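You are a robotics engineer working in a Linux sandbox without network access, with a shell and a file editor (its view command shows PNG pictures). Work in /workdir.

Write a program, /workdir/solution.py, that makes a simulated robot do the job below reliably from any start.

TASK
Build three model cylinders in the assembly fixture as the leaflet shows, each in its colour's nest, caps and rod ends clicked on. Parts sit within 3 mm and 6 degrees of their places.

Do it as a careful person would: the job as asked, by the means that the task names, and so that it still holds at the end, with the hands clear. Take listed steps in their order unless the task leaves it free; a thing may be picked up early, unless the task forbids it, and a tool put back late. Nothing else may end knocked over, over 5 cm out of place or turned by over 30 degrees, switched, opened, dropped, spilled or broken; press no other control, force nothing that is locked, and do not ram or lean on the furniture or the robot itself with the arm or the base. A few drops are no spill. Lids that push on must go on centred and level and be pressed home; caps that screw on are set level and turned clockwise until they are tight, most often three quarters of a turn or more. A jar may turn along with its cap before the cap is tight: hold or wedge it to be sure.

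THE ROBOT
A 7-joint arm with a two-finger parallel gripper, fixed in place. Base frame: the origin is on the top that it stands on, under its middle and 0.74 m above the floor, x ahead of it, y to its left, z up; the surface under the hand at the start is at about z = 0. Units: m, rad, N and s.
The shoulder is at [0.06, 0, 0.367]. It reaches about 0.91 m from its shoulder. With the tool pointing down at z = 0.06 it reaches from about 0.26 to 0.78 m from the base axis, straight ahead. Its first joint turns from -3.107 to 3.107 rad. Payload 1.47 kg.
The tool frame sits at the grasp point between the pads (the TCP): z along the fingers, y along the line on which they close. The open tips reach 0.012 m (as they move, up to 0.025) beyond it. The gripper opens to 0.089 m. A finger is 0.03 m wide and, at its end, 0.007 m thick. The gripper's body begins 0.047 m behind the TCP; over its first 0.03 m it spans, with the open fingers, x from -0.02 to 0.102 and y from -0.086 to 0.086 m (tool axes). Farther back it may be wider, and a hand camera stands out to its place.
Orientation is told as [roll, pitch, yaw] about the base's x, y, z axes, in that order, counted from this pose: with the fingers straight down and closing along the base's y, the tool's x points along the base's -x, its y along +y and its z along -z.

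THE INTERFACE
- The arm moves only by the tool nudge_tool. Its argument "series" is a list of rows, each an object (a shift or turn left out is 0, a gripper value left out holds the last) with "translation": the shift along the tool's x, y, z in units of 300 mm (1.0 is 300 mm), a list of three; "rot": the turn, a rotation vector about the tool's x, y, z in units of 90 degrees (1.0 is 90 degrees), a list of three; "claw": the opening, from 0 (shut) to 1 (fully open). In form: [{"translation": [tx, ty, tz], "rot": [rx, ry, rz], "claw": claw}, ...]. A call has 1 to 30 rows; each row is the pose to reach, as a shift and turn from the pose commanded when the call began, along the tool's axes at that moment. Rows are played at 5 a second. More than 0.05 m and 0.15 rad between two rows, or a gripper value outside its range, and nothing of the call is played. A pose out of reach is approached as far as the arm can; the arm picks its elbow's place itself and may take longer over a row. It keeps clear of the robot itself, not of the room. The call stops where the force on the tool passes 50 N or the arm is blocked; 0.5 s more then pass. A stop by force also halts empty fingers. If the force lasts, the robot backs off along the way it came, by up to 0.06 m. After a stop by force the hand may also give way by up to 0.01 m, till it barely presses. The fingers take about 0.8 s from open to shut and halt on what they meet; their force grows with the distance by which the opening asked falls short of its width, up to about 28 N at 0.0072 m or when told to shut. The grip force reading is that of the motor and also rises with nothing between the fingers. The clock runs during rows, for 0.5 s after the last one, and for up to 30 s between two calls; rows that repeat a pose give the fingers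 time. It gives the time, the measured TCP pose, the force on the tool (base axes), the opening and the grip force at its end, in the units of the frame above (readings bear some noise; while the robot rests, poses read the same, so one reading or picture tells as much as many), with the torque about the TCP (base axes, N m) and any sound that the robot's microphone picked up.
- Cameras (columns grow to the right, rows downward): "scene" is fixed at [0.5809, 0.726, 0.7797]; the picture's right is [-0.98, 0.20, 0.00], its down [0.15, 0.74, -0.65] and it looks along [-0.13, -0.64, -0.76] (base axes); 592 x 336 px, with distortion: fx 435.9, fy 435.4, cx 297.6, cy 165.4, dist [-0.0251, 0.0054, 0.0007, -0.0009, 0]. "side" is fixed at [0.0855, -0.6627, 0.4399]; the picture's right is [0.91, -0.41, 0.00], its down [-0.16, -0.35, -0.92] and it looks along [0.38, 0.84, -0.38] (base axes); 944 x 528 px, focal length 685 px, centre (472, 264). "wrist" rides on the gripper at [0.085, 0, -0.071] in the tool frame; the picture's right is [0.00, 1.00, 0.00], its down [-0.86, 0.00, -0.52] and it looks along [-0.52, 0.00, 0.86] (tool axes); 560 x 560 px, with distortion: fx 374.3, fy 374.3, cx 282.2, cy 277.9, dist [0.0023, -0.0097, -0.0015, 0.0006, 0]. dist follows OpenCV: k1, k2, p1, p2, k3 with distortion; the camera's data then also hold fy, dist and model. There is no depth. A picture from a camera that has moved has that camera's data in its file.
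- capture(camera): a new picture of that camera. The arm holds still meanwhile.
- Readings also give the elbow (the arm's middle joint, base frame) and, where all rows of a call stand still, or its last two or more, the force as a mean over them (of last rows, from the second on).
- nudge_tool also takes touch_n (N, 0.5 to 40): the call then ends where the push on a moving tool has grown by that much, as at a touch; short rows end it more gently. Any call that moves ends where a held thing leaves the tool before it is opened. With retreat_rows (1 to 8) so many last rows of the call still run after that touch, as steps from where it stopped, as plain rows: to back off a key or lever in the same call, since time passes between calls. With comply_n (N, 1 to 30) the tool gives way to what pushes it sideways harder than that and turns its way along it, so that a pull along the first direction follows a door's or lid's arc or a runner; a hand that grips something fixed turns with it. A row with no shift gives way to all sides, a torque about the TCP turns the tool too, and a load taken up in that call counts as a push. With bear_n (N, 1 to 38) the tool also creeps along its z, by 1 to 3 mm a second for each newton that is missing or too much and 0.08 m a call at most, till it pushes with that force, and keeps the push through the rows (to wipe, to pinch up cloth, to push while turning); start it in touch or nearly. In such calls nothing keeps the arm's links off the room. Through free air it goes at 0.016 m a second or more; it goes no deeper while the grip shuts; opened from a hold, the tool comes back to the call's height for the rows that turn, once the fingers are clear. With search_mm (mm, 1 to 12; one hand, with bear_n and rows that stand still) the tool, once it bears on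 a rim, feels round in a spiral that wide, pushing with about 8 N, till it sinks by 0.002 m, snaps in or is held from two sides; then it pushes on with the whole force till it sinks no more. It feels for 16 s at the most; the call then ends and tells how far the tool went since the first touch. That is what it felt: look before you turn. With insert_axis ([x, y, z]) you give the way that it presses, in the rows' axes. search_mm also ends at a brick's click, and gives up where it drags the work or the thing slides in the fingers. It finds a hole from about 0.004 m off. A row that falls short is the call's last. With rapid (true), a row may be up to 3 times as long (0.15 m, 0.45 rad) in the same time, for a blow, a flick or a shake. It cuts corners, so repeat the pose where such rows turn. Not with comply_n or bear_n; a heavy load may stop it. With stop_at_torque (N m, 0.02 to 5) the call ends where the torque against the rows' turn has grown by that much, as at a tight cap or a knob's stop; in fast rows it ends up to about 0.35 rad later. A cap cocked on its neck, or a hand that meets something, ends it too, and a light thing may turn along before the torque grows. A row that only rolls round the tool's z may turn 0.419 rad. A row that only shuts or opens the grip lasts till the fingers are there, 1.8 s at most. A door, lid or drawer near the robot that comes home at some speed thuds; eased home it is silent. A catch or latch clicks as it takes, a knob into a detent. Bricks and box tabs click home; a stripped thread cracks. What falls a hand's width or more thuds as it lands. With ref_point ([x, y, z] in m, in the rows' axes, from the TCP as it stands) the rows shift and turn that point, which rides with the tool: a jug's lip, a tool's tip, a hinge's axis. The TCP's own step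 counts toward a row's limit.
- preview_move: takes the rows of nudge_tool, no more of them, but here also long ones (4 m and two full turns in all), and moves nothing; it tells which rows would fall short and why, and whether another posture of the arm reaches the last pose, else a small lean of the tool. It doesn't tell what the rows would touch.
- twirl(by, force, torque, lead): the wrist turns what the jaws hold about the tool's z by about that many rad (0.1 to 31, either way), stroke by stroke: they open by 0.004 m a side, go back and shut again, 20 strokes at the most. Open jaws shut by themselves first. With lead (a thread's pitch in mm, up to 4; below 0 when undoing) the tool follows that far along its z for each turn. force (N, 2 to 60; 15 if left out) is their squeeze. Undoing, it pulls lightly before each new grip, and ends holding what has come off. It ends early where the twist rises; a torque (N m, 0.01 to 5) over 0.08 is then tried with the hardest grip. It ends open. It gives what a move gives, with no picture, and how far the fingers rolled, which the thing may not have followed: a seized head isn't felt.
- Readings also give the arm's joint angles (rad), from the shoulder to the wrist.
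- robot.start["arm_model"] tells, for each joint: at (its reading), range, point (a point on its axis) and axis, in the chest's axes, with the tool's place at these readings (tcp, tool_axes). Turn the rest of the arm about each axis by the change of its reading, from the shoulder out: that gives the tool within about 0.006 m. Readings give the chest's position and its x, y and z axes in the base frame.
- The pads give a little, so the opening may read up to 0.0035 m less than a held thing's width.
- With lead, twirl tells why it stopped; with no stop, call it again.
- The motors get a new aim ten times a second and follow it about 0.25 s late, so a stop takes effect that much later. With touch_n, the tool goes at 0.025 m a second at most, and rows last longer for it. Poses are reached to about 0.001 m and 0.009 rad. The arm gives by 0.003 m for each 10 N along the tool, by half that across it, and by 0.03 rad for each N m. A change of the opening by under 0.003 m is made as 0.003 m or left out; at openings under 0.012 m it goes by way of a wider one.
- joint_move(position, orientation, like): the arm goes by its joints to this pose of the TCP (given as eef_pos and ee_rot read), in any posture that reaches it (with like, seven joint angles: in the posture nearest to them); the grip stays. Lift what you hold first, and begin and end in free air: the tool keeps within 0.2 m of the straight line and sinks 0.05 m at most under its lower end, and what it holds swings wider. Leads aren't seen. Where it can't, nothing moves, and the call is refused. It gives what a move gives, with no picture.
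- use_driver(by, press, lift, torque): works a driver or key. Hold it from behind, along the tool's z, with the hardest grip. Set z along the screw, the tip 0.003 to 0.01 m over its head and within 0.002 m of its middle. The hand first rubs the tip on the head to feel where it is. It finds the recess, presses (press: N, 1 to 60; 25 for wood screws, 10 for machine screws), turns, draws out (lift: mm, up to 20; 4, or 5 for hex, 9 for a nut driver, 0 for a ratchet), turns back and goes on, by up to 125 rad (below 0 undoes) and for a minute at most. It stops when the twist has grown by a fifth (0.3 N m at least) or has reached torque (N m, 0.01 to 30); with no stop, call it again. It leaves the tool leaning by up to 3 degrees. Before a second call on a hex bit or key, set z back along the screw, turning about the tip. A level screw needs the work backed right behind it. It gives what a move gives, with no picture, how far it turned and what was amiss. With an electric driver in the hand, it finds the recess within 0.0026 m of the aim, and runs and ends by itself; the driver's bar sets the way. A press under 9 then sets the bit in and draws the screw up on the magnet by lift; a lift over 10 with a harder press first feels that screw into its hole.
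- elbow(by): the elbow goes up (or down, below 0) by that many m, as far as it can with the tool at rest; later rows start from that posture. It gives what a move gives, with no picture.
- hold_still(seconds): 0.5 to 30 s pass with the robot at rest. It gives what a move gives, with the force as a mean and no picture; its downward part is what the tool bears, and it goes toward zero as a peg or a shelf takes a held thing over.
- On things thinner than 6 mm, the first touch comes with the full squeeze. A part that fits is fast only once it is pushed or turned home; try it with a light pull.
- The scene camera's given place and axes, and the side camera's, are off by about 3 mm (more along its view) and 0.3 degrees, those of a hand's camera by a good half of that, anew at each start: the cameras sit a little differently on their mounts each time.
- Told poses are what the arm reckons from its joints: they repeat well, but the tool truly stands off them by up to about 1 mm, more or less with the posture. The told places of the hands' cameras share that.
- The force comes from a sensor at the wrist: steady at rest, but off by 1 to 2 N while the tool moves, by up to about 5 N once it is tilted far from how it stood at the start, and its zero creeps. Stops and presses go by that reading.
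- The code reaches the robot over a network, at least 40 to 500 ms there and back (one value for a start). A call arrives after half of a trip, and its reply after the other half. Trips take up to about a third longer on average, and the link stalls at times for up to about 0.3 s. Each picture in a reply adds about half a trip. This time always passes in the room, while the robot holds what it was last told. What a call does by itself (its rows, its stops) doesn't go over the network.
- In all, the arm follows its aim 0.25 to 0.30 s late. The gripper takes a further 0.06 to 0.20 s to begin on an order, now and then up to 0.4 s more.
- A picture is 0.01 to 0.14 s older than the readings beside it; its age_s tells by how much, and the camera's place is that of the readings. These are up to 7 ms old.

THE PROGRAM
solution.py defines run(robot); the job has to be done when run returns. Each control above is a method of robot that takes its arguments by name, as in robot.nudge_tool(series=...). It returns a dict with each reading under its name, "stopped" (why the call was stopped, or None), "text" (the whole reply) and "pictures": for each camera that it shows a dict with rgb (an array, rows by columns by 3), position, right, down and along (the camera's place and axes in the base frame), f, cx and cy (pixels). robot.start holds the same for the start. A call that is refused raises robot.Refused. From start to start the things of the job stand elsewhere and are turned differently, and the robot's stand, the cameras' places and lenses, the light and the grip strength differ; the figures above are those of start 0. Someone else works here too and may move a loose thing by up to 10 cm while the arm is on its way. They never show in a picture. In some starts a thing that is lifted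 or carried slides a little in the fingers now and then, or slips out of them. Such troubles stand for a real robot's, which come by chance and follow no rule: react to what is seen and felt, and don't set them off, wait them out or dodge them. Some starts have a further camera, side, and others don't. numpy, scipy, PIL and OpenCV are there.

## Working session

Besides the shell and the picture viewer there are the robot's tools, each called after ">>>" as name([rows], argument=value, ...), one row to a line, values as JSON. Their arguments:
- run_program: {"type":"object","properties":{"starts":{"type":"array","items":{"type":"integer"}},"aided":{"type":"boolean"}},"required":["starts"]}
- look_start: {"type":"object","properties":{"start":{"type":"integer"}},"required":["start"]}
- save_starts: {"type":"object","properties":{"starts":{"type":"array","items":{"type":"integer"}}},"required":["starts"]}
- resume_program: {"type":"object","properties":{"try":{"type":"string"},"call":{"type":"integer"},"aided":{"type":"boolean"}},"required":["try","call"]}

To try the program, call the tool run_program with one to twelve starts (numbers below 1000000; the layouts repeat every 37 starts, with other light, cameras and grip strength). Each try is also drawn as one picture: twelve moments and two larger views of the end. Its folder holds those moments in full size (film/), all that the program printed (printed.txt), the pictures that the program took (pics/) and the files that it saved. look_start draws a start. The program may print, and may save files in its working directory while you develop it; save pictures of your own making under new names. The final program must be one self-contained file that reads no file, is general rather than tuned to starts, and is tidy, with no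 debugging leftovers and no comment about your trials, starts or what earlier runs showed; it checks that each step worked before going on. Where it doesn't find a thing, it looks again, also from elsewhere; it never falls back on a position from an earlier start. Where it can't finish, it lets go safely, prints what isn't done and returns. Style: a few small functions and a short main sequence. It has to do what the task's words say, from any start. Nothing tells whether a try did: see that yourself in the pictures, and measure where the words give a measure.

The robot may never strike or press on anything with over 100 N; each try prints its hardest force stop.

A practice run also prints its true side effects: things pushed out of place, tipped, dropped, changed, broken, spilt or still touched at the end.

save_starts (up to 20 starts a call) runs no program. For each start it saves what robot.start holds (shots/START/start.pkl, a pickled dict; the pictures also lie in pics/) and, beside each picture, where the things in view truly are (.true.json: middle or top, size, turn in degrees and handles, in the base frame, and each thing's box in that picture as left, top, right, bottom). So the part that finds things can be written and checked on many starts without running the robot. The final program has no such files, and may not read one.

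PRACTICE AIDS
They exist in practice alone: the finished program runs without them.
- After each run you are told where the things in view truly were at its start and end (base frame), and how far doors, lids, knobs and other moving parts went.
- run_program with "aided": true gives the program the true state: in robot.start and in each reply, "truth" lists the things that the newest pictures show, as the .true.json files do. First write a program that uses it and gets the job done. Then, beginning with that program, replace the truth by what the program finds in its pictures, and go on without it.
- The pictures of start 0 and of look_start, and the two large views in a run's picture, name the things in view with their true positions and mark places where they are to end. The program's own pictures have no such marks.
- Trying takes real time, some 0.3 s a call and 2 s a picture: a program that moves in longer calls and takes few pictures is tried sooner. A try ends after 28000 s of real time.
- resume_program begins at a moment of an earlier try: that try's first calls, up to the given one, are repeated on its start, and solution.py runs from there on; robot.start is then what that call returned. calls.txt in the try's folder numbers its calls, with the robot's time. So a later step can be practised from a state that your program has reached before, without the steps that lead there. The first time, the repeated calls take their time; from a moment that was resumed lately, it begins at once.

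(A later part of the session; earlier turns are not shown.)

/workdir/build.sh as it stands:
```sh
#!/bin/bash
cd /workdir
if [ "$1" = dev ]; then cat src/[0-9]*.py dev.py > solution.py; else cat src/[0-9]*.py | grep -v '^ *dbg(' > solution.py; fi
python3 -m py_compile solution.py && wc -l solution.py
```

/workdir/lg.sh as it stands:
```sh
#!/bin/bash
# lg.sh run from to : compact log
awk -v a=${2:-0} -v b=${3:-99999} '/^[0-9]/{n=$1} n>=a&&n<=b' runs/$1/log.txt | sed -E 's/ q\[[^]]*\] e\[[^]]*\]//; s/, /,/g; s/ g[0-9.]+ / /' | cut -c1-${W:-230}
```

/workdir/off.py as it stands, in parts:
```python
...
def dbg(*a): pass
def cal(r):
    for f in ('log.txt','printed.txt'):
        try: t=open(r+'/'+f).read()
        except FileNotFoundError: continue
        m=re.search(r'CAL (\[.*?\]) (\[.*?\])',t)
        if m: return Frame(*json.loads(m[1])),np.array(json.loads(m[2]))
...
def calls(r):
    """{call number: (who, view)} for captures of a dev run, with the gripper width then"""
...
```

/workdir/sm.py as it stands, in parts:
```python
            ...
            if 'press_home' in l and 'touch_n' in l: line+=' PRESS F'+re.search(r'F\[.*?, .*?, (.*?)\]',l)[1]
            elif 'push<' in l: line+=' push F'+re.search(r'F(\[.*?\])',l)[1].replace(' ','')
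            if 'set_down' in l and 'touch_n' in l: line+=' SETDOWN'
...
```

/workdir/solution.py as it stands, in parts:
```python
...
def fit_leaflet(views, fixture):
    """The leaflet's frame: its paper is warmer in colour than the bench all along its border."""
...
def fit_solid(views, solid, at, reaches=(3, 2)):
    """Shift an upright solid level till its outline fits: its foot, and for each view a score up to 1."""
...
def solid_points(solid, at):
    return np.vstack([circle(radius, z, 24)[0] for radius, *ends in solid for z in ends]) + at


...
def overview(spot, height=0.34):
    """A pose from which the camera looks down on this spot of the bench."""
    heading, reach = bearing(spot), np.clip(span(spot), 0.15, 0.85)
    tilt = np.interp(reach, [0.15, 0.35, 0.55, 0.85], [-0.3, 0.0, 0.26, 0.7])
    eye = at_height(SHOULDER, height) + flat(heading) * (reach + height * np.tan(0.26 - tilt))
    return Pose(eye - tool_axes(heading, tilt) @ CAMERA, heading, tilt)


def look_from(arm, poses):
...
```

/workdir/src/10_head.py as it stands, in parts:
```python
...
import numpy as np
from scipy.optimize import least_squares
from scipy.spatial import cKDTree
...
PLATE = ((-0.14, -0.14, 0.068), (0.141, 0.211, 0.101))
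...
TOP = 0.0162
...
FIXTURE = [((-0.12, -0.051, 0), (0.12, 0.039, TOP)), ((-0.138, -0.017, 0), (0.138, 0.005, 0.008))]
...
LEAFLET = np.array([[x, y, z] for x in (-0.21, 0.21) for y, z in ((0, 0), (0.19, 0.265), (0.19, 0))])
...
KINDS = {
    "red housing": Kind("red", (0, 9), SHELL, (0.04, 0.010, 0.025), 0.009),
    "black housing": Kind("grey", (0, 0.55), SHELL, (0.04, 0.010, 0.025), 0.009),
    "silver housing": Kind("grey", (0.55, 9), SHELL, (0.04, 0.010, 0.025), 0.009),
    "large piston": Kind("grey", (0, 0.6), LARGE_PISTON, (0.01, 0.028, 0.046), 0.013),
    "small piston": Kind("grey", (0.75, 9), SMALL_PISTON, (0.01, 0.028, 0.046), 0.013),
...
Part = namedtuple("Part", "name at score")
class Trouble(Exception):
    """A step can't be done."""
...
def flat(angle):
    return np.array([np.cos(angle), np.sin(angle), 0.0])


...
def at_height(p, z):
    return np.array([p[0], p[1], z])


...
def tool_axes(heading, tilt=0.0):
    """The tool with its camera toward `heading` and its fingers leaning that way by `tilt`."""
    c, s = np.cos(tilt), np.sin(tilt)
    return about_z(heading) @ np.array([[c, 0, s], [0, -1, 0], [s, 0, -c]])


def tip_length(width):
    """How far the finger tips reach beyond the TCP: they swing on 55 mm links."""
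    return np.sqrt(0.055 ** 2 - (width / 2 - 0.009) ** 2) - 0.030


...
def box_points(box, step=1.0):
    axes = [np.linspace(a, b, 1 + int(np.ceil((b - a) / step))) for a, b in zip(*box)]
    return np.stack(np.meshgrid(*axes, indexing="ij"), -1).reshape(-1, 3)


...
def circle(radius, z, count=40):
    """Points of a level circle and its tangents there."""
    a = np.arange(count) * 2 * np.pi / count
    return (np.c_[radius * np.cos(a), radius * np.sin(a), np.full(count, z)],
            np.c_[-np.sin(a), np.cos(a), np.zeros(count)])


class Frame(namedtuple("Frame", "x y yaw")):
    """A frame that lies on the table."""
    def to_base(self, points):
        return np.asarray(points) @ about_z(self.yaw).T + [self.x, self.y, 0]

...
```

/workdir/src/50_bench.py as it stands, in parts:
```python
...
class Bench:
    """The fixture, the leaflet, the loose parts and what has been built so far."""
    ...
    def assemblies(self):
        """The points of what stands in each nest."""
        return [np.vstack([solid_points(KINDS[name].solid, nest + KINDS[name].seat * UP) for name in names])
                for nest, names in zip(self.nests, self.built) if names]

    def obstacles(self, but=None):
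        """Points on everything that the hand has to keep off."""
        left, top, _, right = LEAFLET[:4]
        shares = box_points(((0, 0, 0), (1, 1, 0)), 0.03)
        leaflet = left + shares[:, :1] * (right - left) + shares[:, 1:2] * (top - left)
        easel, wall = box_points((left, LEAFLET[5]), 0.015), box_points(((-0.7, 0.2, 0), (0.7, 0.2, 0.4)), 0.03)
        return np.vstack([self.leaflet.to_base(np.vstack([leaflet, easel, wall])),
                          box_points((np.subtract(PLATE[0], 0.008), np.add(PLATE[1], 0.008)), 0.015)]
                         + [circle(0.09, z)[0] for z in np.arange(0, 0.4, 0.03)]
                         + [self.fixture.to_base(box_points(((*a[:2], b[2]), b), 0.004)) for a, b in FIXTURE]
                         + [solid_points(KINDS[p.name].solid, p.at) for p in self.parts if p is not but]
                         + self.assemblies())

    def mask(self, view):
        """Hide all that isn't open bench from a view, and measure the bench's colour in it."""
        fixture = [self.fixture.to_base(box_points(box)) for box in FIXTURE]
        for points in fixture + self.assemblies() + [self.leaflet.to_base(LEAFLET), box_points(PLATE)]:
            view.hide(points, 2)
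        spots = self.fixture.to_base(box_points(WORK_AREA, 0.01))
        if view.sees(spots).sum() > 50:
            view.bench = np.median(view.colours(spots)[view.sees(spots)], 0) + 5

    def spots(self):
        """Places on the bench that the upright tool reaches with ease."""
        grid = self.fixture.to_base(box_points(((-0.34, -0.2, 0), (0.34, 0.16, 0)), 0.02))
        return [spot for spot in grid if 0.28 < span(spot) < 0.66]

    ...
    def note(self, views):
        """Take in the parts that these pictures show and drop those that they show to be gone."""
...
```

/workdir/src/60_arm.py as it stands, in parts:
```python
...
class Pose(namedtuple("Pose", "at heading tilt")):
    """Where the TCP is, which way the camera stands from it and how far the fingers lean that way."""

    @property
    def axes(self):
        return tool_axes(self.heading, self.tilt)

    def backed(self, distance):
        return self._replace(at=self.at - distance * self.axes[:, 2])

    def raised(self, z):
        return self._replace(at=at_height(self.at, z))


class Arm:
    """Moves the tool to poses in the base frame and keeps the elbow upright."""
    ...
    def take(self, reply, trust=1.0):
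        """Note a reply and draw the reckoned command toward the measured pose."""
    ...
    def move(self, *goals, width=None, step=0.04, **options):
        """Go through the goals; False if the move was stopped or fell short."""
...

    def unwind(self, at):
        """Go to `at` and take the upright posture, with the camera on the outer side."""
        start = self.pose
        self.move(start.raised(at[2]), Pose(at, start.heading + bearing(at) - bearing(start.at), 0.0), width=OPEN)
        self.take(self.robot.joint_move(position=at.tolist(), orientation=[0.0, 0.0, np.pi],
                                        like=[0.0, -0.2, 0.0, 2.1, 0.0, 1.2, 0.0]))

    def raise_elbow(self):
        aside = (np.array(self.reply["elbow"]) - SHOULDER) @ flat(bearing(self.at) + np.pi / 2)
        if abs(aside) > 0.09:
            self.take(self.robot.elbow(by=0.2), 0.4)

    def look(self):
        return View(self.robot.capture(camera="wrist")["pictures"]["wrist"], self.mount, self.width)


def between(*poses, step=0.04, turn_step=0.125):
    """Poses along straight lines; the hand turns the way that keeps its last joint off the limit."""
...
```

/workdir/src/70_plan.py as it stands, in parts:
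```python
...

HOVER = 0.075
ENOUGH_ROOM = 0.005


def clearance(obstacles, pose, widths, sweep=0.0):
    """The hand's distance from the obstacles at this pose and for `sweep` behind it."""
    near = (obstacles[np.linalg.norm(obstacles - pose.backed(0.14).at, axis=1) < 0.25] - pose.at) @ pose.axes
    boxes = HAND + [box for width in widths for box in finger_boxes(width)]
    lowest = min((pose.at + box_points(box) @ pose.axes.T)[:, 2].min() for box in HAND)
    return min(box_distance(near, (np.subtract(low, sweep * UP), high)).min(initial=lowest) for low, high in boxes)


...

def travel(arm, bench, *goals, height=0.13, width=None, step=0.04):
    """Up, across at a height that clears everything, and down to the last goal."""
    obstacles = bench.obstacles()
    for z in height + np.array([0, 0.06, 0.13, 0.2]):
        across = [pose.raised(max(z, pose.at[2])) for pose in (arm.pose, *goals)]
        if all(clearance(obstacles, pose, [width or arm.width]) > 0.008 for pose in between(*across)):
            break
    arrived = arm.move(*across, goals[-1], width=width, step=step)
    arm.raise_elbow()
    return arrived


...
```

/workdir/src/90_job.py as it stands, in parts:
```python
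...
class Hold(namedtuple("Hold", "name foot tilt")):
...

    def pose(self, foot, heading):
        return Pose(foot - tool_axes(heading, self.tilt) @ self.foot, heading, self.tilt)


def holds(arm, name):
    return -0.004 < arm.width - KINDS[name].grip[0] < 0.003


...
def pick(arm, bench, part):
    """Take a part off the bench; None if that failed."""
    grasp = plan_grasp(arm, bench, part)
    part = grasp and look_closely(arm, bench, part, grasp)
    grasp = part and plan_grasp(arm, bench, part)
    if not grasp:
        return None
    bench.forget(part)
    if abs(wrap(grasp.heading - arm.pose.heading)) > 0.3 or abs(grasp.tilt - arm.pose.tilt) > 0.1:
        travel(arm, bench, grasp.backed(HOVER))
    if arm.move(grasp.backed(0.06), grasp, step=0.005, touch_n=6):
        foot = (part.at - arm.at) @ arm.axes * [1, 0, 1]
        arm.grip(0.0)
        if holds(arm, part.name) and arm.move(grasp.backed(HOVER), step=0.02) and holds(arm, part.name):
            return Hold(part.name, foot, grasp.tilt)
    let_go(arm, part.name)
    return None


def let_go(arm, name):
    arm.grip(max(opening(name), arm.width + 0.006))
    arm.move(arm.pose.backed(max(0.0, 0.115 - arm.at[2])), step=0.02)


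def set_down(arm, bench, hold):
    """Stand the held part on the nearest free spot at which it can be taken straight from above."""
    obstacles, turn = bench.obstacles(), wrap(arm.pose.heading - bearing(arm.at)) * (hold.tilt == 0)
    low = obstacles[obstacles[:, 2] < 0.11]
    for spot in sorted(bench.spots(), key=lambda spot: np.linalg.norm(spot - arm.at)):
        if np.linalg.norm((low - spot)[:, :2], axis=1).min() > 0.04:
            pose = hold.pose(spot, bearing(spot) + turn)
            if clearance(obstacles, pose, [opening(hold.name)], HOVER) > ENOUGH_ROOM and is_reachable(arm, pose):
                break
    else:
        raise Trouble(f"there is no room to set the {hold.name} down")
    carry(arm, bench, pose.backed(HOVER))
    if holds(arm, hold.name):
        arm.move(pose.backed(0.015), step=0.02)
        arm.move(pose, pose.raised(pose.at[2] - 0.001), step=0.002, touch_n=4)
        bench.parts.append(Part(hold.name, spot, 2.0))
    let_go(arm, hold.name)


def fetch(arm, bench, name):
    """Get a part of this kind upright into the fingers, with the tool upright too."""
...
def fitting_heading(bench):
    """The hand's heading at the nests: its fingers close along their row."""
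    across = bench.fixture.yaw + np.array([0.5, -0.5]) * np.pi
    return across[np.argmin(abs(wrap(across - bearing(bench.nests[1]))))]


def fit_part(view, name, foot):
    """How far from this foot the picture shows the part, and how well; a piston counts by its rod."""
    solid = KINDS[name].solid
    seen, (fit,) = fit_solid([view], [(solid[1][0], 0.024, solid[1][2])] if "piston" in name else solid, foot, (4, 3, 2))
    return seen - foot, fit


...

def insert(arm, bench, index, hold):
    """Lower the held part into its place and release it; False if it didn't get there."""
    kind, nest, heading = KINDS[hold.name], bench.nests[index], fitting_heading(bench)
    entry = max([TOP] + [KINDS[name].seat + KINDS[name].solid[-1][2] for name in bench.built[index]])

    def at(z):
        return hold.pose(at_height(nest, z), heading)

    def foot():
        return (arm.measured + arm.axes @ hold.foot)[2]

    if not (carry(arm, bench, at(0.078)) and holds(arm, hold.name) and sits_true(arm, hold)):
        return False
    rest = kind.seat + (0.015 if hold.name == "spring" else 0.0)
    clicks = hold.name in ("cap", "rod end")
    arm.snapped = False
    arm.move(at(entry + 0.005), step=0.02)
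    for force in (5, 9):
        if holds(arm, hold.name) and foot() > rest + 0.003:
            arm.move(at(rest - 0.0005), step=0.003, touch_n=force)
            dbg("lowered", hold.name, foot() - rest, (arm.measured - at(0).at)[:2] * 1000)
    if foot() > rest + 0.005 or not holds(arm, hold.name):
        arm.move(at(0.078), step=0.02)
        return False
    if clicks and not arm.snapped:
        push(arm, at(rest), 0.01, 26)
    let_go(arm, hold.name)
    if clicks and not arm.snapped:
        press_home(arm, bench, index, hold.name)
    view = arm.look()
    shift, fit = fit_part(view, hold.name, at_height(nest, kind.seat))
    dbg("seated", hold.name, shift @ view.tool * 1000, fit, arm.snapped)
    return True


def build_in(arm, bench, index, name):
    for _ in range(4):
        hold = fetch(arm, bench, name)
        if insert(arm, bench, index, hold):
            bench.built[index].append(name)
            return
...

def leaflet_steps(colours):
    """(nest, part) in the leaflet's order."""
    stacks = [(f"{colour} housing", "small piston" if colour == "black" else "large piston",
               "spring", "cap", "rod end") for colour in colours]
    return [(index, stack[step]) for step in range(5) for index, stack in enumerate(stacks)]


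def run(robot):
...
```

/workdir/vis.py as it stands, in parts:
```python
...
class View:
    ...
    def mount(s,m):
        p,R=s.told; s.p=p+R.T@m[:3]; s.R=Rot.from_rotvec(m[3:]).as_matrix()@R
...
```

```bash
cd /workdir
python3 - <<'E'
s=open('src/70_plan.py').read()
old=s[s.index('def travel('):]
new='''def travel(arm, bench, goal, width=None):
    """Up, across at a height that clears everything, and down to the goal."""
    obstacles = bench.obstacles()
    for z in (0.13, 0.19, 0.26, 0.33):
        across = [pose.raised(max(z, pose.at[2])) for pose in (arm.pose, goal)]
        if all(clearance(obstacles, pose, [width or arm.width]) > 0.01 for pose in between(*across)):
            break
    arm.move(*across, goal, width=width)
    arm.raise_elbow()


def carry(arm, bench, hold, goal):
    """Bring a part over the goal, low and round other things, so that it stays upright if it slips out."""
    obstacles, things = bench.obstacles(), bench.things()
    plan = cKDTree(things[:, :2])

    def risk(via):
        legs = [np.linspace(a[:2], b[:2], 30) for a, b in ((arm.at, via), (via, goal.at))]
        return sum(np.linalg.norm(leg[0] - leg[-1]) * (0.1 + np.mean(plan.query(leg)[0] < 0.035)) for leg in legs)

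    def height(pose):
        points = pose.at + hold.points @ pose.axes.T
        under = things[np.concatenate(plan.query_ball_point(points[:, :2], 0.014)).astype(int), 2]
        low = pose.at[2] - points[:, 2].min() + max(CARRY, under.max(initial=0) + 0.011)
        return max(low + np.arange(0, 0.08, 0.01),
                   key=lambda z: min(clearance(obstacles, pose.raised(z), [arm.width]), 0.006) - 0.01 * z)

    path = between(arm.pose, goal._replace(at=min([goal.at] + bench.spots(), key=risk)), goal, step=0.02)
    heights = maximum_filter1d([height(pose) for pose in path], 3)
    arm.move(arm.pose.raised(heights[0]), *(pose.raised(z) for pose, z in zip(path, heights)), step=0.025)
    arm.raise_elbow()
    return holds(arm, hold.name)
'''
s=s.replace(old,new).replace("HOVER = 0.075\n","HOVER = 0.075\nCARRY = 0.027\n"); open('src/70_plan.py','w').write(s)
s=open('src/10_head.py').read()
s=s.replace("from scipy.optimize","from scipy.ndimage import maximum_filter1d\nfrom scipy.optimize"); open('src/10_head.py','w').write(s)
s=open('src/50_bench.py').read()
old=s[s.index('    def obstacles('):s.index('    def mask(')]
new='''    def things(self, but=None):
        """Points on the fixture and on all parts."""
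        return np.vstack([self.fixture.to_base(box_points(((*a[:2], b[2]), b), 0.004)) for a, b in FIXTURE]
                         + [solid_points(KINDS[p.name].solid, p.at) for p in self.parts if p is not but]
                         + self.assemblies())

    def obstacles(self, but=None):
        """Points on everything that the hand has to keep off."""
        left, top, _, right = LEAFLET[:4]
        shares = box_points(((0, 0, 0), (1, 1, 0)), 0.03)
        leaflet = left + shares[:, :1] * (right - left) + shares[:, 1:2] * (top - left)
        easel, wall = box_points((left, LEAFLET[5]), 0.015), box_points(((-0.7, 0.2, 0), (0.7, 0.2, 0.4)), 0.03)
        return np.vstack([self.things(but), self.leaflet.to_base(np.vstack([leaflet, easel, wall])),
                          box_points((np.subtract(PLATE[0], 0.008), np.add(PLATE[1], 0.008)), 0.015)]
                         + [circle(0.09, z)[0] for z in np.arange(0, 0.4, 0.03)])

'''
s=s.replace(old,new); open('src/50_bench.py','w').write(s)
s=open('src/60_arm.py').read()
s=s.replace('''    def unwind(''','''    def bear(self, force, **options):
        self.take(self.robot.nudge_tool(series=[dict(translation=[0, 0, 0])] * 8, bear_n=force, **options))

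    def unwind('''); open('src/60_arm.py','w').write(s)
s=open('src/90_job.py').read()
s=s.replace('''    def pose(self, foot, heading):''','''    @property
    def points(self):
        return solid_points(KINDS[self.name].solid, 0) @ tool_axes(0, self.tilt) + self.foot

    def pose(self, foot, heading):''')
s=s.replace("arm.move(grasp.backed(HOVER), step=0.02) and","arm.move(grasp.backed(CARRY / np.cos(grasp.tilt)), step=0.015) and")
s=s.replace('''    carry(arm, bench, pose.backed(HOVER))
    if holds(arm, hold.name):
        arm.move(pose.backed(0.015), step=0.02)
        arm.move(pose, pose.raised(pose.at[2] - 0.001), step=0.002, touch_n=4)''','''    if carry(arm, bench, hold, pose):
        arm.move(pose.raised(pose.at[2] - 0.001), step=0.003, touch_n=4)''')
old=s[s.index('def fit_part('):s.index('def leaflet_steps(')]
new='''def insert(arm, bench, index, hold):
    """Lower the held part into its place and release it; it stays in the fingers if it doesn't go in."""
    entry = max([TOP] + [KINDS[name].seat + KINDS[name].solid[-1][2] for name in bench.built[index]])
    rest = KINDS[hold.name].seat + (0.015 if hold.name == "spring" else 0.0)
    goal = hold.pose(at_height(bench.nests[index], rest), fitting_heading(bench))
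    if not carry(arm, bench, hold, goal):
        return
    for force in (5, 9):
        if holds(arm, hold.name) and arm.measured[2] > goal.at[2] + 0.003:
            arm.move(goal.raised(arm.at[2]), goal.raised(goal.at[2] - 0.0005), step=0.003, touch_n=force)
            dbg("lowered", hold.name, arm.measured[2] - goal.at[2], (arm.measured - goal.at)[:2] * 1000)
    if arm.measured[2] - goal.at[2] < min(0.012, 0.6 * (entry - rest)):
        let_go(arm, hold.name)


def is_seated(arm, bench, index, name):
    """Whether a look at the nest shows the part in its place; a piston counts by its rod."""
    kind = KINDS[name]
    solid, least = ([(kind.solid[1][0], 0.024, kind.solid[1][2])], 0.33) if "piston" in name else (kind.solid, 0.56)
    place, above = at_height(bench.nests[index], kind.seat), at_height(bench.nests[index], 0.11)
    for turn in (0.0, 0.7):
        pose = Pose(above, fitting_heading(bench) + turn, 0.0)
        if turn or np.linalg.norm(arm.at - above) > 0.015:
            arm.move(arm.pose.raised(0.11), pose, width=0.05)
        view = arm.look()
        seen, (fit,) = fit_solid([view], solid, place, (4, 3, 2))
        dbg("seated", name, (seen - place) @ view.tool * 1000, fit, arm.snapped)
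        if fit > least and np.linalg.norm(seen - place) < 0.003:
            return True
    return False


def click_on(arm, bench, index, name):
    """Press a part home with the finger tips, which on a cap stand on both sides of the rod."""
    kind, width = KINDS[name], 0.02 * (name == "cap")
    top = at_height(bench.nests[index], kind.seat + kind.solid[0][2] + tip_length(width))
    touch = Pose(top, fitting_heading(bench), 0.0)
    for force in (26, 36):
        arm.move(touch.raised(0.11), width=width)
        arm.move(touch.backed(0.004), step=0.01)
        arm.bear(force, comply_n=2)
        arm.move(arm.pose.raised(0.11), step=0.02)
        if arm.snapped:
            return
    raise Trouble(f"the {name} doesn't click")


def build_in(arm, bench, index, name):
    for _ in range(6):
        hold = fetch(arm, bench, name)
        arm.snapped = False
        insert(arm, bench, index, hold)
        here = arm.at
        if holds(arm, name):
            set_down(arm, bench, hold)
        elif np.linalg.norm((here - bench.nests[index])[:2]) < 0.03 and is_seated(arm, bench, index, name):
            bench.built[index].append(name)
            return click_on(arm, bench, index, name) if name in ("cap", "rod end") else None
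        else:
            dbg("DROPPED", name, here)
            bench.note(look_from(arm, [overview(here + 0.04 * flat(a), 0.24) for a in (0, 2.1, 4.2)]))
    raise Trouble(f"the {name} doesn't go in")


'''
s=s.replace(old,new); open('src/90_job.py','w').write(s)
E
./build.sh dev
cat > resume.py <<'E'
"""python3 resume.py RUN CALL 'python body' : dev build whose run() restores bench state of RUN at CALL"""
import sys,re,json,subprocess
r,n,body=sys.argv[1],int(sys.argv[2]),sys.argv[3]
subprocess.run(['./build.sh','dev'])
from off import *
R='runs/'+r; fr,mount=cal(R); C=calls(R); ks=[k for k in C if 'survey<run' in C[k][0] or 'survey' in C[k][0]][:8]
V=[view(R,k) for k in ks]; B=Bench(fr); B.leaflet=fit_leaflet(V,fr); B.note(V)
open('solution.py','a').write(f'''
def _run(robot):
    arm=Arm(robot); arm.mount=np.array({mount.tolist()}); bench=Bench(Frame(*{list(map(float,fr))})); bench.leaflet=Frame(*{list(map(float,B.leaflet))})
    dbg("CAL", {list(map(float,fr))}, {mount.tolist()}, 1)
    colours=["red","black","silver"]
    bench.parts=[Part(n,np.array(a),s) for n,a,s in {[(p.name,p.at.tolist(),float(p.score)) for p in B.parts]}]
    def done(k):
        for i,nm in leaflet_steps(colours)[:k]: bench.built[i].append(nm)
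        gone=[nm for _,nm in leaflet_steps(colours)[:k]]
        bench.parts=[p for p in bench.parts if gone.count(p.name)<[nm for _,nm in leaflet_steps(colours)].count(p.name)]
'''+''.join('    '+l+'\n' for l in body.split('\n')))
E
python3 resume.py 015_start2 170 'done(9)
for k,(i,nm) in enumerate(leaflet_steps(colours)[9:13]):
    if k==1: Arm.bear=lambda self,force,comply_n: self.take(self.robot.nudge_tool(series=[dict(translation=[0, 0, 0])] * 8, bear_n=force))
    build_in(arm,bench,i,nm)'
```

```text
962 solution.py
962 solution.py
```

>>> resume_program(try="015_start2", call=170)

```text
start 2: the program ran to its end; ended at 427 s after 68 calls; force stops 0; side effects: none; picture: runs/016_start2/film.png
truly, at the start (base frame, m): red housing middle [0.422, 0.112, 0.013], turned -62.0 degrees; large piston middle [0.676, 0.336, 0.024], turned 13.0 degrees; short spring middle [0.832, 0.06, 0.006], turned -85.0 degrees; black housing middle [0.525, 0.087, 0.013], turned -155.0 degrees; small piston middle [0.608, 0.244, 0.024], turned -140.0 degrees; short spring middle [0.32, 0.307, 0.006], turned -162.0 degrees; silver housing middle [0.69, 0.093, 0.013], turned -62.0 degrees; large piston middle [0.544, 0.016, 0.024], turned -151.0 degrees; short spring middle [0.46, 0.032, 0.006], turned 29.0 degrees; blue cap middle [0.508, 0.257, 0.006], turned 83.0 degrees; rod end middle [0.309, 0.093, 0.009], turned 2.0 degrees; blue cap middle [0.238, 0.127, 0.006], turned -26.0 degrees; rod end middle [0.251, 0.317, 0.009], turned -127.0 degrees; blue cap middle [0.381, 0.278, 0.006], turned -66.0 degrees; rod end middle [0.168, 0.066, 0.009], turned -21.0 degrees; leaflet middle [0.45, -0.136, 0.133], turned 180.0 degrees
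truly, at the end (base frame, m): red housing middle [0.525, 0.177, 0.022], turned -57.0 degrees; large piston middle [0.525, 0.177, 0.037], turned 73.0 degrees; black housing middle [0.45, 0.177, 0.022], turned -72.0 degrees; small piston middle [0.451, 0.177, 0.037], turned -73.0 degrees; short spring middle [0.524, 0.178, 0.025], turned -128.0 degrees; silver housing middle [0.376, 0.177, 0.022], turned 21.0 degrees; large piston middle [0.376, 0.177, 0.037], turned -60.0 degrees; short spring middle [0.377, 0.176, 0.025], turned 115.0 degrees; blue cap middle [0.376, 0.177, 0.037], turned 99.0 degrees; rod end middle [0.525, 0.177, 0.061], turned 69.0 degrees; blue cap middle [0.526, 0.177, 0.038], turned 27.0 degrees; rod end middle [0.251, 0.317, 0.009], turned -127.0 degrees; blue cap middle [0.45, 0.177, 0.037], turned -21.0 degrees; rod end middle [0.168, 0.066, 0.009], turned -21.0 degrees; leaflet middle [0.45, -0.136, 0.133], turned 180.0 degrees
```

```bash
cd /workdir; W=330 ./lg.sh 016_start2 1 70 | grep -v "look_closely\|plan \|grip<pick" | sed 's/; the commanded pose is now the measured one//' 
```

```text
1 preview_move #0 reaches<is_reachable<plan_grasp  every row is in reach
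6 preview_move #2 reaches<is_reachable<plan_grasp  every row is in reach
7 t311.6 nudge move<pick<fetch {'touch_n': 6} p[0.2373,0.1271,0.0287] r[-0.004,0.0,-2.489] F[0.0,0.3,0.4] w0.052 
9 t314.0 nudge move<pick<fetch  p[0.2369,0.1274,0.0563] r[-0.006,0.0,-2.489] F[-0.2,0.4,-0.1] w0.0396 
10 t319.9 nudge move<carry<insert  p[0.5245,0.1772,0.0959] r[0.002,-0.002,-1.576] F[0.0,0.4,0.2] w0.0396 
11 t323.6 nudge move<insert<build_in {'touch_n': 5} p[0.5243,0.177,0.0604] r[0.002,-0.002,-1.578] F[0.3,0.2,1.5] w0.0396 
## lowered cap 0.0006 [-0.1674,-0.0455]
12 t324.8 nudge grip<let_go<insert  p[0.5244,0.1768,0.0594] r[0.002,-0.002,-1.578] F[-0.1,0.1,0.3] w0.0516 ['heard: snap']
13 t326.1 nudge move<let_go<insert  p[0.5239,0.177,0.115] r[0.002,-0.002,-1.578] F[0.1,-0.1,0.2] w0.0516 
14 capture #3 look<is_seated<build_in {'camera': 'wrist'} taken
## seated cap [-0.7279,-0.2758,0.0016] 0.8901 True
15 t327.3 nudge move<click_on<build_in  p[0.5245,0.1768,0.1101] r[-0.002,0.002,-1.571] F[0.2,0.1,0.4] w0.0196 
16 t328.9 nudge move<click_on<build_in  p[0.5242,0.1771,0.071] r[-0.002,0.002,-1.571] F[-0.1,0.2,0.1] w0.0196 
17 t331.1 nudge bear<click_on<build_in {'bear_n': 26,'comply_n': 2} p[0.5253,0.1775,0.0669] r[-0.007,0.0,-1.576] F[-2.3,0.1,25.0] w0.0208 
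18 t332.5 nudge move<click_on<build_in  p[0.5197,0.1754,0.0961] r[-0.012,-0.005,-1.576] F[0.1,0.2,0.2] w0.0196 
23 t343.0 nudge move<pick<fetch {'touch_n': 6} p[0.3801,0.279,0.0284] r[-0.006,-0.002,-2.365] F[-0.3,0.3,0.3] w0.0516 
25 t345.4 nudge move<pick<fetch  p[0.3801,0.279,0.0559] r[-0.004,0.002,-2.354] F[0.0,0.2,0.1] w0.04 
26 t349.6 nudge move<carry<insert  p[0.4491,0.1774,0.097] r[0.004,-0.002,-1.578] F[-0.2,0.1,-0.2] w0.04 
27 t353.3 nudge move<insert<build_in {'touch_n': 5} p[0.4494,0.1771,0.0611] r[0.004,-0.002,-1.578] F[0.2,0.1,0.8] w0.04 ['stopped in row 15: the force on the tool changed by as much as was asked; the commanded pose now lies on the r']
## lowered cap 0.0014 [-0.0684,-0.3486]
28 t354.5 nudge grip<let_go<insert  p[0.4494,0.1771,0.061] r[0.004,-0.002,-1.578] F[0.2,0.2,0.2] w0.0516 
29 t355.9 nudge move<let_go<insert  p[0.4492,0.177,0.1144] r[0.004,-0.002,-1.58] F[-0.2,0.1,0.0] w0.0516 
30 capture #6 look<is_seated<build_in {'camera': 'wrist'} taken
## seated cap [-1.1573,-0.424,0.0025] 0.8273 False
31 t357.1 nudge move<click_on<build_in  p[0.4493,0.1771,0.11] r[0.004,-0.002,-1.578] F[0.0,-0.1,0.2] w0.0196 
32 t358.7 nudge move<click_on<build_in  p[0.4493,0.1773,0.0705] r[-0.005,0.001,-1.571] F[0.0,0.1,0.1] w0.0196 
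33 t360.9 nudge <lambda><click_on<build_in {'bear_n': 26} p[0.4499,0.1784,0.0659] r[-0.007,0.0,-1.569] F[-6.8,-3.2,26.1] w0.0216 ['heard: snap']
34 t361.9 nudge move<click_on<build_in  p[0.4486,0.1766,0.0931] r[0.005,0.0,-1.569] F[-0.2,0.1,0.2] w0.0196 ['stopped in row 3: the held thing left the tool']
39 t373.6 nudge move<pick<fetch {'touch_n': 6} p[0.5071,0.2583,0.0286] r[0.0,0.002,-1.839] F[-0.3,0.3,0.1] w0.0516 
41 t376.5 nudge move<pick<fetch  p[0.5071,0.2577,0.0557] r[0.0,0.002,-1.839] F[-0.1,-0.1,-0.1] w0.0396 
42 t381.1 nudge move<carry<insert  p[0.3741,0.1771,0.0959] r[0.002,-0.005,-1.576] F[0.0,0.1,0.2] w0.0396 
43 t384.8 nudge move<insert<build_in {'touch_n': 5} p[0.3749,0.1782,0.0615] r[0.002,-0.005,-1.574] F[-0.4,0.3,0.8] w0.0396 ['stopped in row 15: the force on the tool changed by as much as was asked; the commanded pose now lies on the r']
## lowered cap 0.0017 [0.4309,0.4032]
44 t386.0 nudge grip<let_go<insert  p[0.3749,0.1782,0.0614] r[0.002,-0.005,-1.574] F[-0.5,0.3,0.3] w0.0524 
45 t387.4 nudge move<let_go<insert  p[0.3744,0.1779,0.1148] r[0.004,-0.003,-1.574] F[-0.1,-0.1,-0.4] w0.0524 
46 capture #9 look<is_seated<build_in {'camera': 'wrist'} taken
## seated cap [-0.8803,0.0783,0.0056] 0.8427 False
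47 t388.5 nudge move<click_on<build_in  p[0.3746,0.1778,0.11] r[-0.004,0.002,-1.574] F[-0.5,0.0,0.0] w0.0196 
48 t390.1 nudge move<click_on<build_in  p[0.3742,0.1774,0.0705] r[-0.004,0.002,-1.574] F[-0.2,-0.1,0.3] w0.0196 
49 t392.3 nudge <lambda><click_on<build_in {'bear_n': 26} p[0.3748,0.1777,0.0664] r[-0.005,-0.002,-1.575] F[-6.0,-2.9,23.8] w0.0208 ['heard: snap']
50 t393.3 nudge move<click_on<build_in  p[0.3737,0.1778,0.0953] r[0.007,-0.002,-1.572] F[-0.1,0.0,-0.1] w0.0196 ['stopped in row 3: the held thing left the tool']
55 t406.1 nudge move<pick<fetch {'touch_n': 6} p[0.3087,0.0938,0.0279] r[0.0,0.0,-2.752] F[-0.4,0.2,-0.1] w0.0304 
57 t408.6 nudge move<pick<fetch  p[0.3082,0.0943,0.0553] r[0.0,0.0,-2.752] F[-0.2,0.2,-0.1] w0.018 
58 t413.6 nudge move<carry<insert  p[0.525,0.1766,0.0992] r[0.0,0.002,-1.576] F[-0.1,-0.1,-0.1] w0.018 
59 t414.9 elbow raise_elbow<carry<insert {'by': 0.2} p[0.5242,0.1767,0.0986] r[0.0,0.0,-1.576] F[-0.6,-0.3,-0.4] w0.018 ['out of reach,approached as far as the arm can: row 1']
60 t417.1 nudge move<insert<build_in {'touch_n': 5} p[0.5251,0.1771,0.086] r[0.0,0.0,-1.576] F[-0.4,0.1,-0.2] w0.018 ['stopped in row 8: the force on the tool changed by as much as was asked; the commanded pose now lies on the ro']
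## lowered rod end 0.0055 [0.6324,-0.0184]
61 t418.7 nudge move<insert<build_in {'touch_n': 9} p[0.5241,0.1774,0.0807] r[0.0,0.0,-1.576] F[-0.2,0.4,0.3] w0.018 
## lowered rod end 0.0002 [-0.3676,0.2816]
62 t419.9 nudge grip<let_go<insert  p[0.5241,0.1774,0.0807] r[0.0,0.0,-1.576] F[-0.3,0.3,0.2] w0.0296 
63 t421.1 nudge move<let_go<insert  p[0.5235,0.1775,0.1146] r[0.0,0.0,-1.576] F[-0.5,0.3,-0.2] w0.0296 
64 capture #12 look<is_seated<build_in {'camera': 'wrist'} taken
## seated rod end [-0.0283,-0.8496,-0.0001] 0.8744 False
65 t422.3 nudge move<click_on<build_in  p[0.5243,0.1768,0.1104] r[0.0,0.0,-1.576] F[-0.3,-0.1,0.0] w0.0 
66 t423.5 nudge move<click_on<build_in  p[0.5244,0.1771,0.0961] r[0.0,0.0,-1.574] F[-0.5,-0.1,0.2] w0.0 
67 t425.7 nudge <lambda><click_on<build_in {'bear_n': 26} p[0.5289,0.1788,0.0914] r[0.009,0.0,-1.574] F[-6.6,-2.4,26.1] w0.0 ['heard: snap']
68 t426.9 nudge move<click_on<build_in  p[0.5246,0.1773,0.0957] r[-0.003,0.0,-1.574] F[-0.3,0.1,-0.3] w0.0 
```

```bash
cd /workdir; python3 resume.py 015_start2 170 'arm.move(arm.pose.raised(0.2))
arm.move(overview(bench.nests[1],0.3))
r=robot.capture(camera="wrist")
for t in r["truth"]: print(t)'; tail -3 runs/016_start2/calls.txt; head -3 runs/016_start2/calls.txt
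```

```text
962 solution.py
236 423.5 s nudge_tool
237 425.7 s nudge_tool
238 426.9 s nudge_tool
1 2.2 s nudge_tool
2 5.7 s joint_move
3 6.9 s nudge_tool
```

>>> resume_program(try="016_start2", call=238, aided=true)

```text
start 2: the program ran to its end; ended at 431 s after 3 calls; force stops 0; side effects: none; picture: runs/017_start2/film.png
truly, at the start (base frame, m): red housing middle [0.422, 0.112, 0.013], turned -62.0 degrees; large piston middle [0.676, 0.336, 0.024], turned 13.0 degrees; short spring middle [0.832, 0.06, 0.006], turned -85.0 degrees; black housing middle [0.525, 0.087, 0.013], turned -155.0 degrees; small piston middle [0.608, 0.244, 0.024], turned -140.0 degrees; short spring middle [0.32, 0.307, 0.006], turned -162.0 degrees; silver housing middle [0.69, 0.093, 0.013], turned -62.0 degrees; large piston middle [0.544, 0.016, 0.024], turned -151.0 degrees; short spring middle [0.46, 0.032, 0.006], turned 29.0 degrees; blue cap middle [0.508, 0.257, 0.006], turned 83.0 degrees; rod end middle [0.309, 0.093, 0.009], turned 2.0 degrees; blue cap middle [0.238, 0.127, 0.006], turned -26.0 degrees; rod end middle [0.251, 0.317, 0.009], turned -127.0 degrees; blue cap middle [0.381, 0.278, 0.006], turned -66.0 degrees; rod end middle [0.168, 0.066, 0.009], turned -21.0 degrees; leaflet middle [0.45, -0.136, 0.133], turned 180.0 degrees
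truly, at the end (base frame, m): red housing middle [0.525, 0.177, 0.022], turned -56.0 degrees; large piston middle [0.525, 0.177, 0.037], turned 73.0 degrees; black housing middle [0.45, 0.177, 0.022], turned -72.0 degrees; small piston middle [0.451, 0.177, 0.037], turned -73.0 degrees; silver housing middle [0.376, 0.177, 0.022], turned 21.0 degrees; large piston middle [0.376, 0.177, 0.037], turned -60.0 degrees; blue cap middle [0.376, 0.177, 0.037], turned 99.0 degrees; rod end middle [0.525, 0.177, 0.061], turned 76.0 degrees; blue cap middle [0.526, 0.177, 0.038], turned 27.0 degrees; rod end middle [0.251, 0.317, 0.009], turned -127.0 degrees; blue cap middle [0.45, 0.177, 0.037], turned -21.0 degrees; rod end middle [0.168, 0.066, 0.009], turned -21.0 degrees; leaflet middle [0.45, -0.136, 0.133], turned 180.0 degrees
{'name': 'red housing', 'centre': [0.525, 0.177, 0.022], 'size': [0.04, 0.04, 0.025], 'yaw': -56.0, 'tilt': 0, 'foot_top_z': [0.009, 0.034]}
{'name': 'large piston', 'centre': [0.525, 0.177, 0.037], 'size': [0.033, 0.033, 0.048], 'yaw': 73.0, 'tilt': 0, 'foot_top_z': [0.013, 0.061]}
{'name': 'black housing', 'centre': [0.45, 0.177, 0.022], 'size': [0.04, 0.04, 0.025], 'yaw': -72.0, 'tilt': 0, 'foot_top_z': [0.009, 0.034]}
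{'name': 'small piston', 'centre': [0.451, 0.177, 0.037], 'size': [0.025, 0.025, 0.048], 'yaw': -73.0, 'tilt': 0, 'foot_top_z': [0.013, 0.061]}
{'name': 'silver housing', 'centre': [0.376, 0.177, 0.022], 'size': [0.04, 0.04, 0.025], 'yaw': 21.0, 'tilt': 0, 'foot_top_z': [0.009, 0.034]}
{'name': 'large piston', 'centre': [0.376, 0.177, 0.037], 'size': [0.033, 0.033, 0.048], 'yaw': -60.0, 'tilt': 0, 'foot_top_z': [0.013, 0.061]}
{'name': 'blue cap', 'centre': [0.376, 0.177, 0.037], 'size': [0.04, 0.04, 0.011], 'yaw': 99.0, 'tilt': 0, 'foot_top_z': [0.031, 0.042]}
{'name': 'rod end', 'centre': [0.525, 0.177, 0.061], 'size': [0.018, 0.018, 0.017], 'yaw': 76.0, 'tilt': 0, 'foot_top_z': [0.052, 0.069]}
{'name': 'blue cap', 'centre': [0.526, 0.177, 0.038], 'size': [0.04, 0.04, 0.011], 'yaw': 27.0, 'tilt': 0, 'foot_top_z': [0.032, 0.043]}
{'name': 'rod end', 'centre': [0.251, 0.317, 0.009], 'size': [0.018, 0.018, 0.017], 'yaw': -127.0, 'tilt': 0, 'foot_top_z': [0.0, 0.017]}
{'name': 'blue cap', 'centre': [0.45, 0.177, 0.037], 'size': [0.04, 0.04, 0.011], 'yaw': -21.0, 'tilt': 0, 'foot_top_z': [0.031, 0.042]}
{'name': 'rod end', 'centre': [0.168, 0.066, 0.009], 'size': [0.018, 0.018, 0.017], 'yaw': -21.0, 'tilt': 0, 'foot_top_z': [0.0, 0.017]}
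{'name': 'leaflet', 'centre': [0.45, -0.136, 0.133], 'size': [0.42, 0.193, 0.265], 'yaw': 180.0, 'tilt': 0, 'foot_top_z': [0.0, 0.265]}
```

```bash
cd /workdir; python3 resume.py 015_start2 170 'arm.move(arm.pose.raised(0.13),width=0.06)
for i in (0,1):
    p=Pose(at_height(bench.nests[i],0.06),fitting_heading(bench),0.0)
    arm.move(p.raised(0.13),p,step=0.02); arm.grip(0.0); arm.move(p.raised(0.066),step=0.003)
    r=robot.capture(camera="wrist")
    print([(t["name"][:9],t["centre"][0],t["foot_top_z"][0]) for t in r["truth"] if abs(t["centre"][0]-bench.nests[i][0])<0.01])
    arm.move(p,step=0.003); arm.grip(0.06); arm.move(p.raised(0.13))'
```

```text
962 solution.py
```

>>> resume_program(try="016_start2", call=238, aided=true)

```text
start 2: the program ran to its end; ended at 445 s after 15 calls; force stops 0; side effects: none; picture: runs/018_start2/film.png
truly, at the start (base frame, m): red housing middle [0.422, 0.112, 0.013], turned -62.0 degrees; large piston middle [0.676, 0.336, 0.024], turned 13.0 degrees; short spring middle [0.832, 0.06, 0.006], turned -85.0 degrees; black housing middle [0.525, 0.087, 0.013], turned -155.0 degrees; small piston middle [0.608, 0.244, 0.024], turned -140.0 degrees; short spring middle [0.32, 0.307, 0.006], turned -162.0 degrees; silver housing middle [0.69, 0.093, 0.013], turned -62.0 degrees; large piston middle [0.544, 0.016, 0.024], turned -151.0 degrees; short spring middle [0.46, 0.032, 0.006], turned 29.0 degrees; blue cap middle [0.508, 0.257, 0.006], turned 83.0 degrees; rod end middle [0.309, 0.093, 0.009], turned 2.0 degrees; blue cap middle [0.238, 0.127, 0.006], turned -26.0 degrees; rod end middle [0.251, 0.317, 0.009], turned -127.0 degrees; blue cap middle [0.381, 0.278, 0.006], turned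 -66.0 degrees; rod end middle [0.168, 0.066, 0.009], turned -21.0 degrees; leaflet middle [0.45, -0.136, 0.133], turned 180.0 degrees
truly, at the end (base frame, m): red housing middle [0.525, 0.177, 0.022], turned -56.0 degrees; large piston middle [0.525, 0.177, 0.037], turned 73.0 degrees; black housing middle [0.451, 0.176, 0.022], turned -72.0 degrees; small piston middle [0.451, 0.177, 0.037], turned -73.0 degrees; silver housing middle [0.376, 0.177, 0.022], turned 21.0 degrees; large piston middle [0.376, 0.177, 0.037], turned -60.0 degrees; blue cap middle [0.376, 0.177, 0.037], turned 99.0 degrees; rod end middle [0.525, 0.177, 0.061], turned 76.0 degrees; blue cap middle [0.525, 0.177, 0.038], turned 27.0 degrees; rod end middle [0.251, 0.317, 0.009], turned -127.0 degrees; blue cap middle [0.451, 0.176, 0.037], turned -21.0 degrees; rod end middle [0.168, 0.066, 0.009], turned -21.0 degrees; leaflet middle [0.45, -0.136, 0.133], turned 180.0 degrees
[('red housi', 0.525, 0.014), ('large pis', 0.525, 0.018), ('rod end', 0.525, 0.057), ('blue cap', 0.525, 0.037)]
[('black hou', 0.45, 0.015), ('small pis', 0.45, 0.019), ('blue cap', 0.45, 0.037), ('leaflet', 0.45, 0.0)]
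```

```bash
cd /workdir; python3 - <<'E'
s=open('src/90_job.py').read()
old=s[s.index('    kind, width = KINDS[name], 0.02 *'):s.index('def build_in(')]
new='''    kind, width = KINDS[name], 0.022 * (name == "cap")
    top = at_height(bench.nests[index], kind.seat + kind.solid[0][2] + tip_length(width))
    touch = Pose(top, fitting_heading(bench), 0.0)
    for force in (26, 36):
        if not arm.snapped:
            arm.move(touch.raised(0.11), width=width)
            arm.move(touch.backed(0.004), step=0.01)
            arm.bear(force, comply_n=2)
            arm.move(arm.pose.backed(0.05), step=0.02)
    if not arm.snapped:
        raise Trouble(f"the {name} doesn't click")


'''
s=s.replace(old,new); open('src/90_job.py','w').write(s)
E
./build.sh dev
sed -i "s/if 'press_home' in l and 'touch_n' in l: line+=' PRESS F'+re.search(r'F\\\\\[.\*?, .\*?, (.\*?)\\\\\]',l)\[1\]/if False: pass/; s/elif 'push<' in l: line+=' push F'/elif 'bear<' in l: line+=' bear F'/" sm.py; grep -n "False\|bear" sm.py
```

```text
962 solution.py
12:            if False: pass
13:            elif 'bear<' in l: line+=' bear F'+re.search(r'F(\[.*?\])',l)[1].replace(' ','')
```

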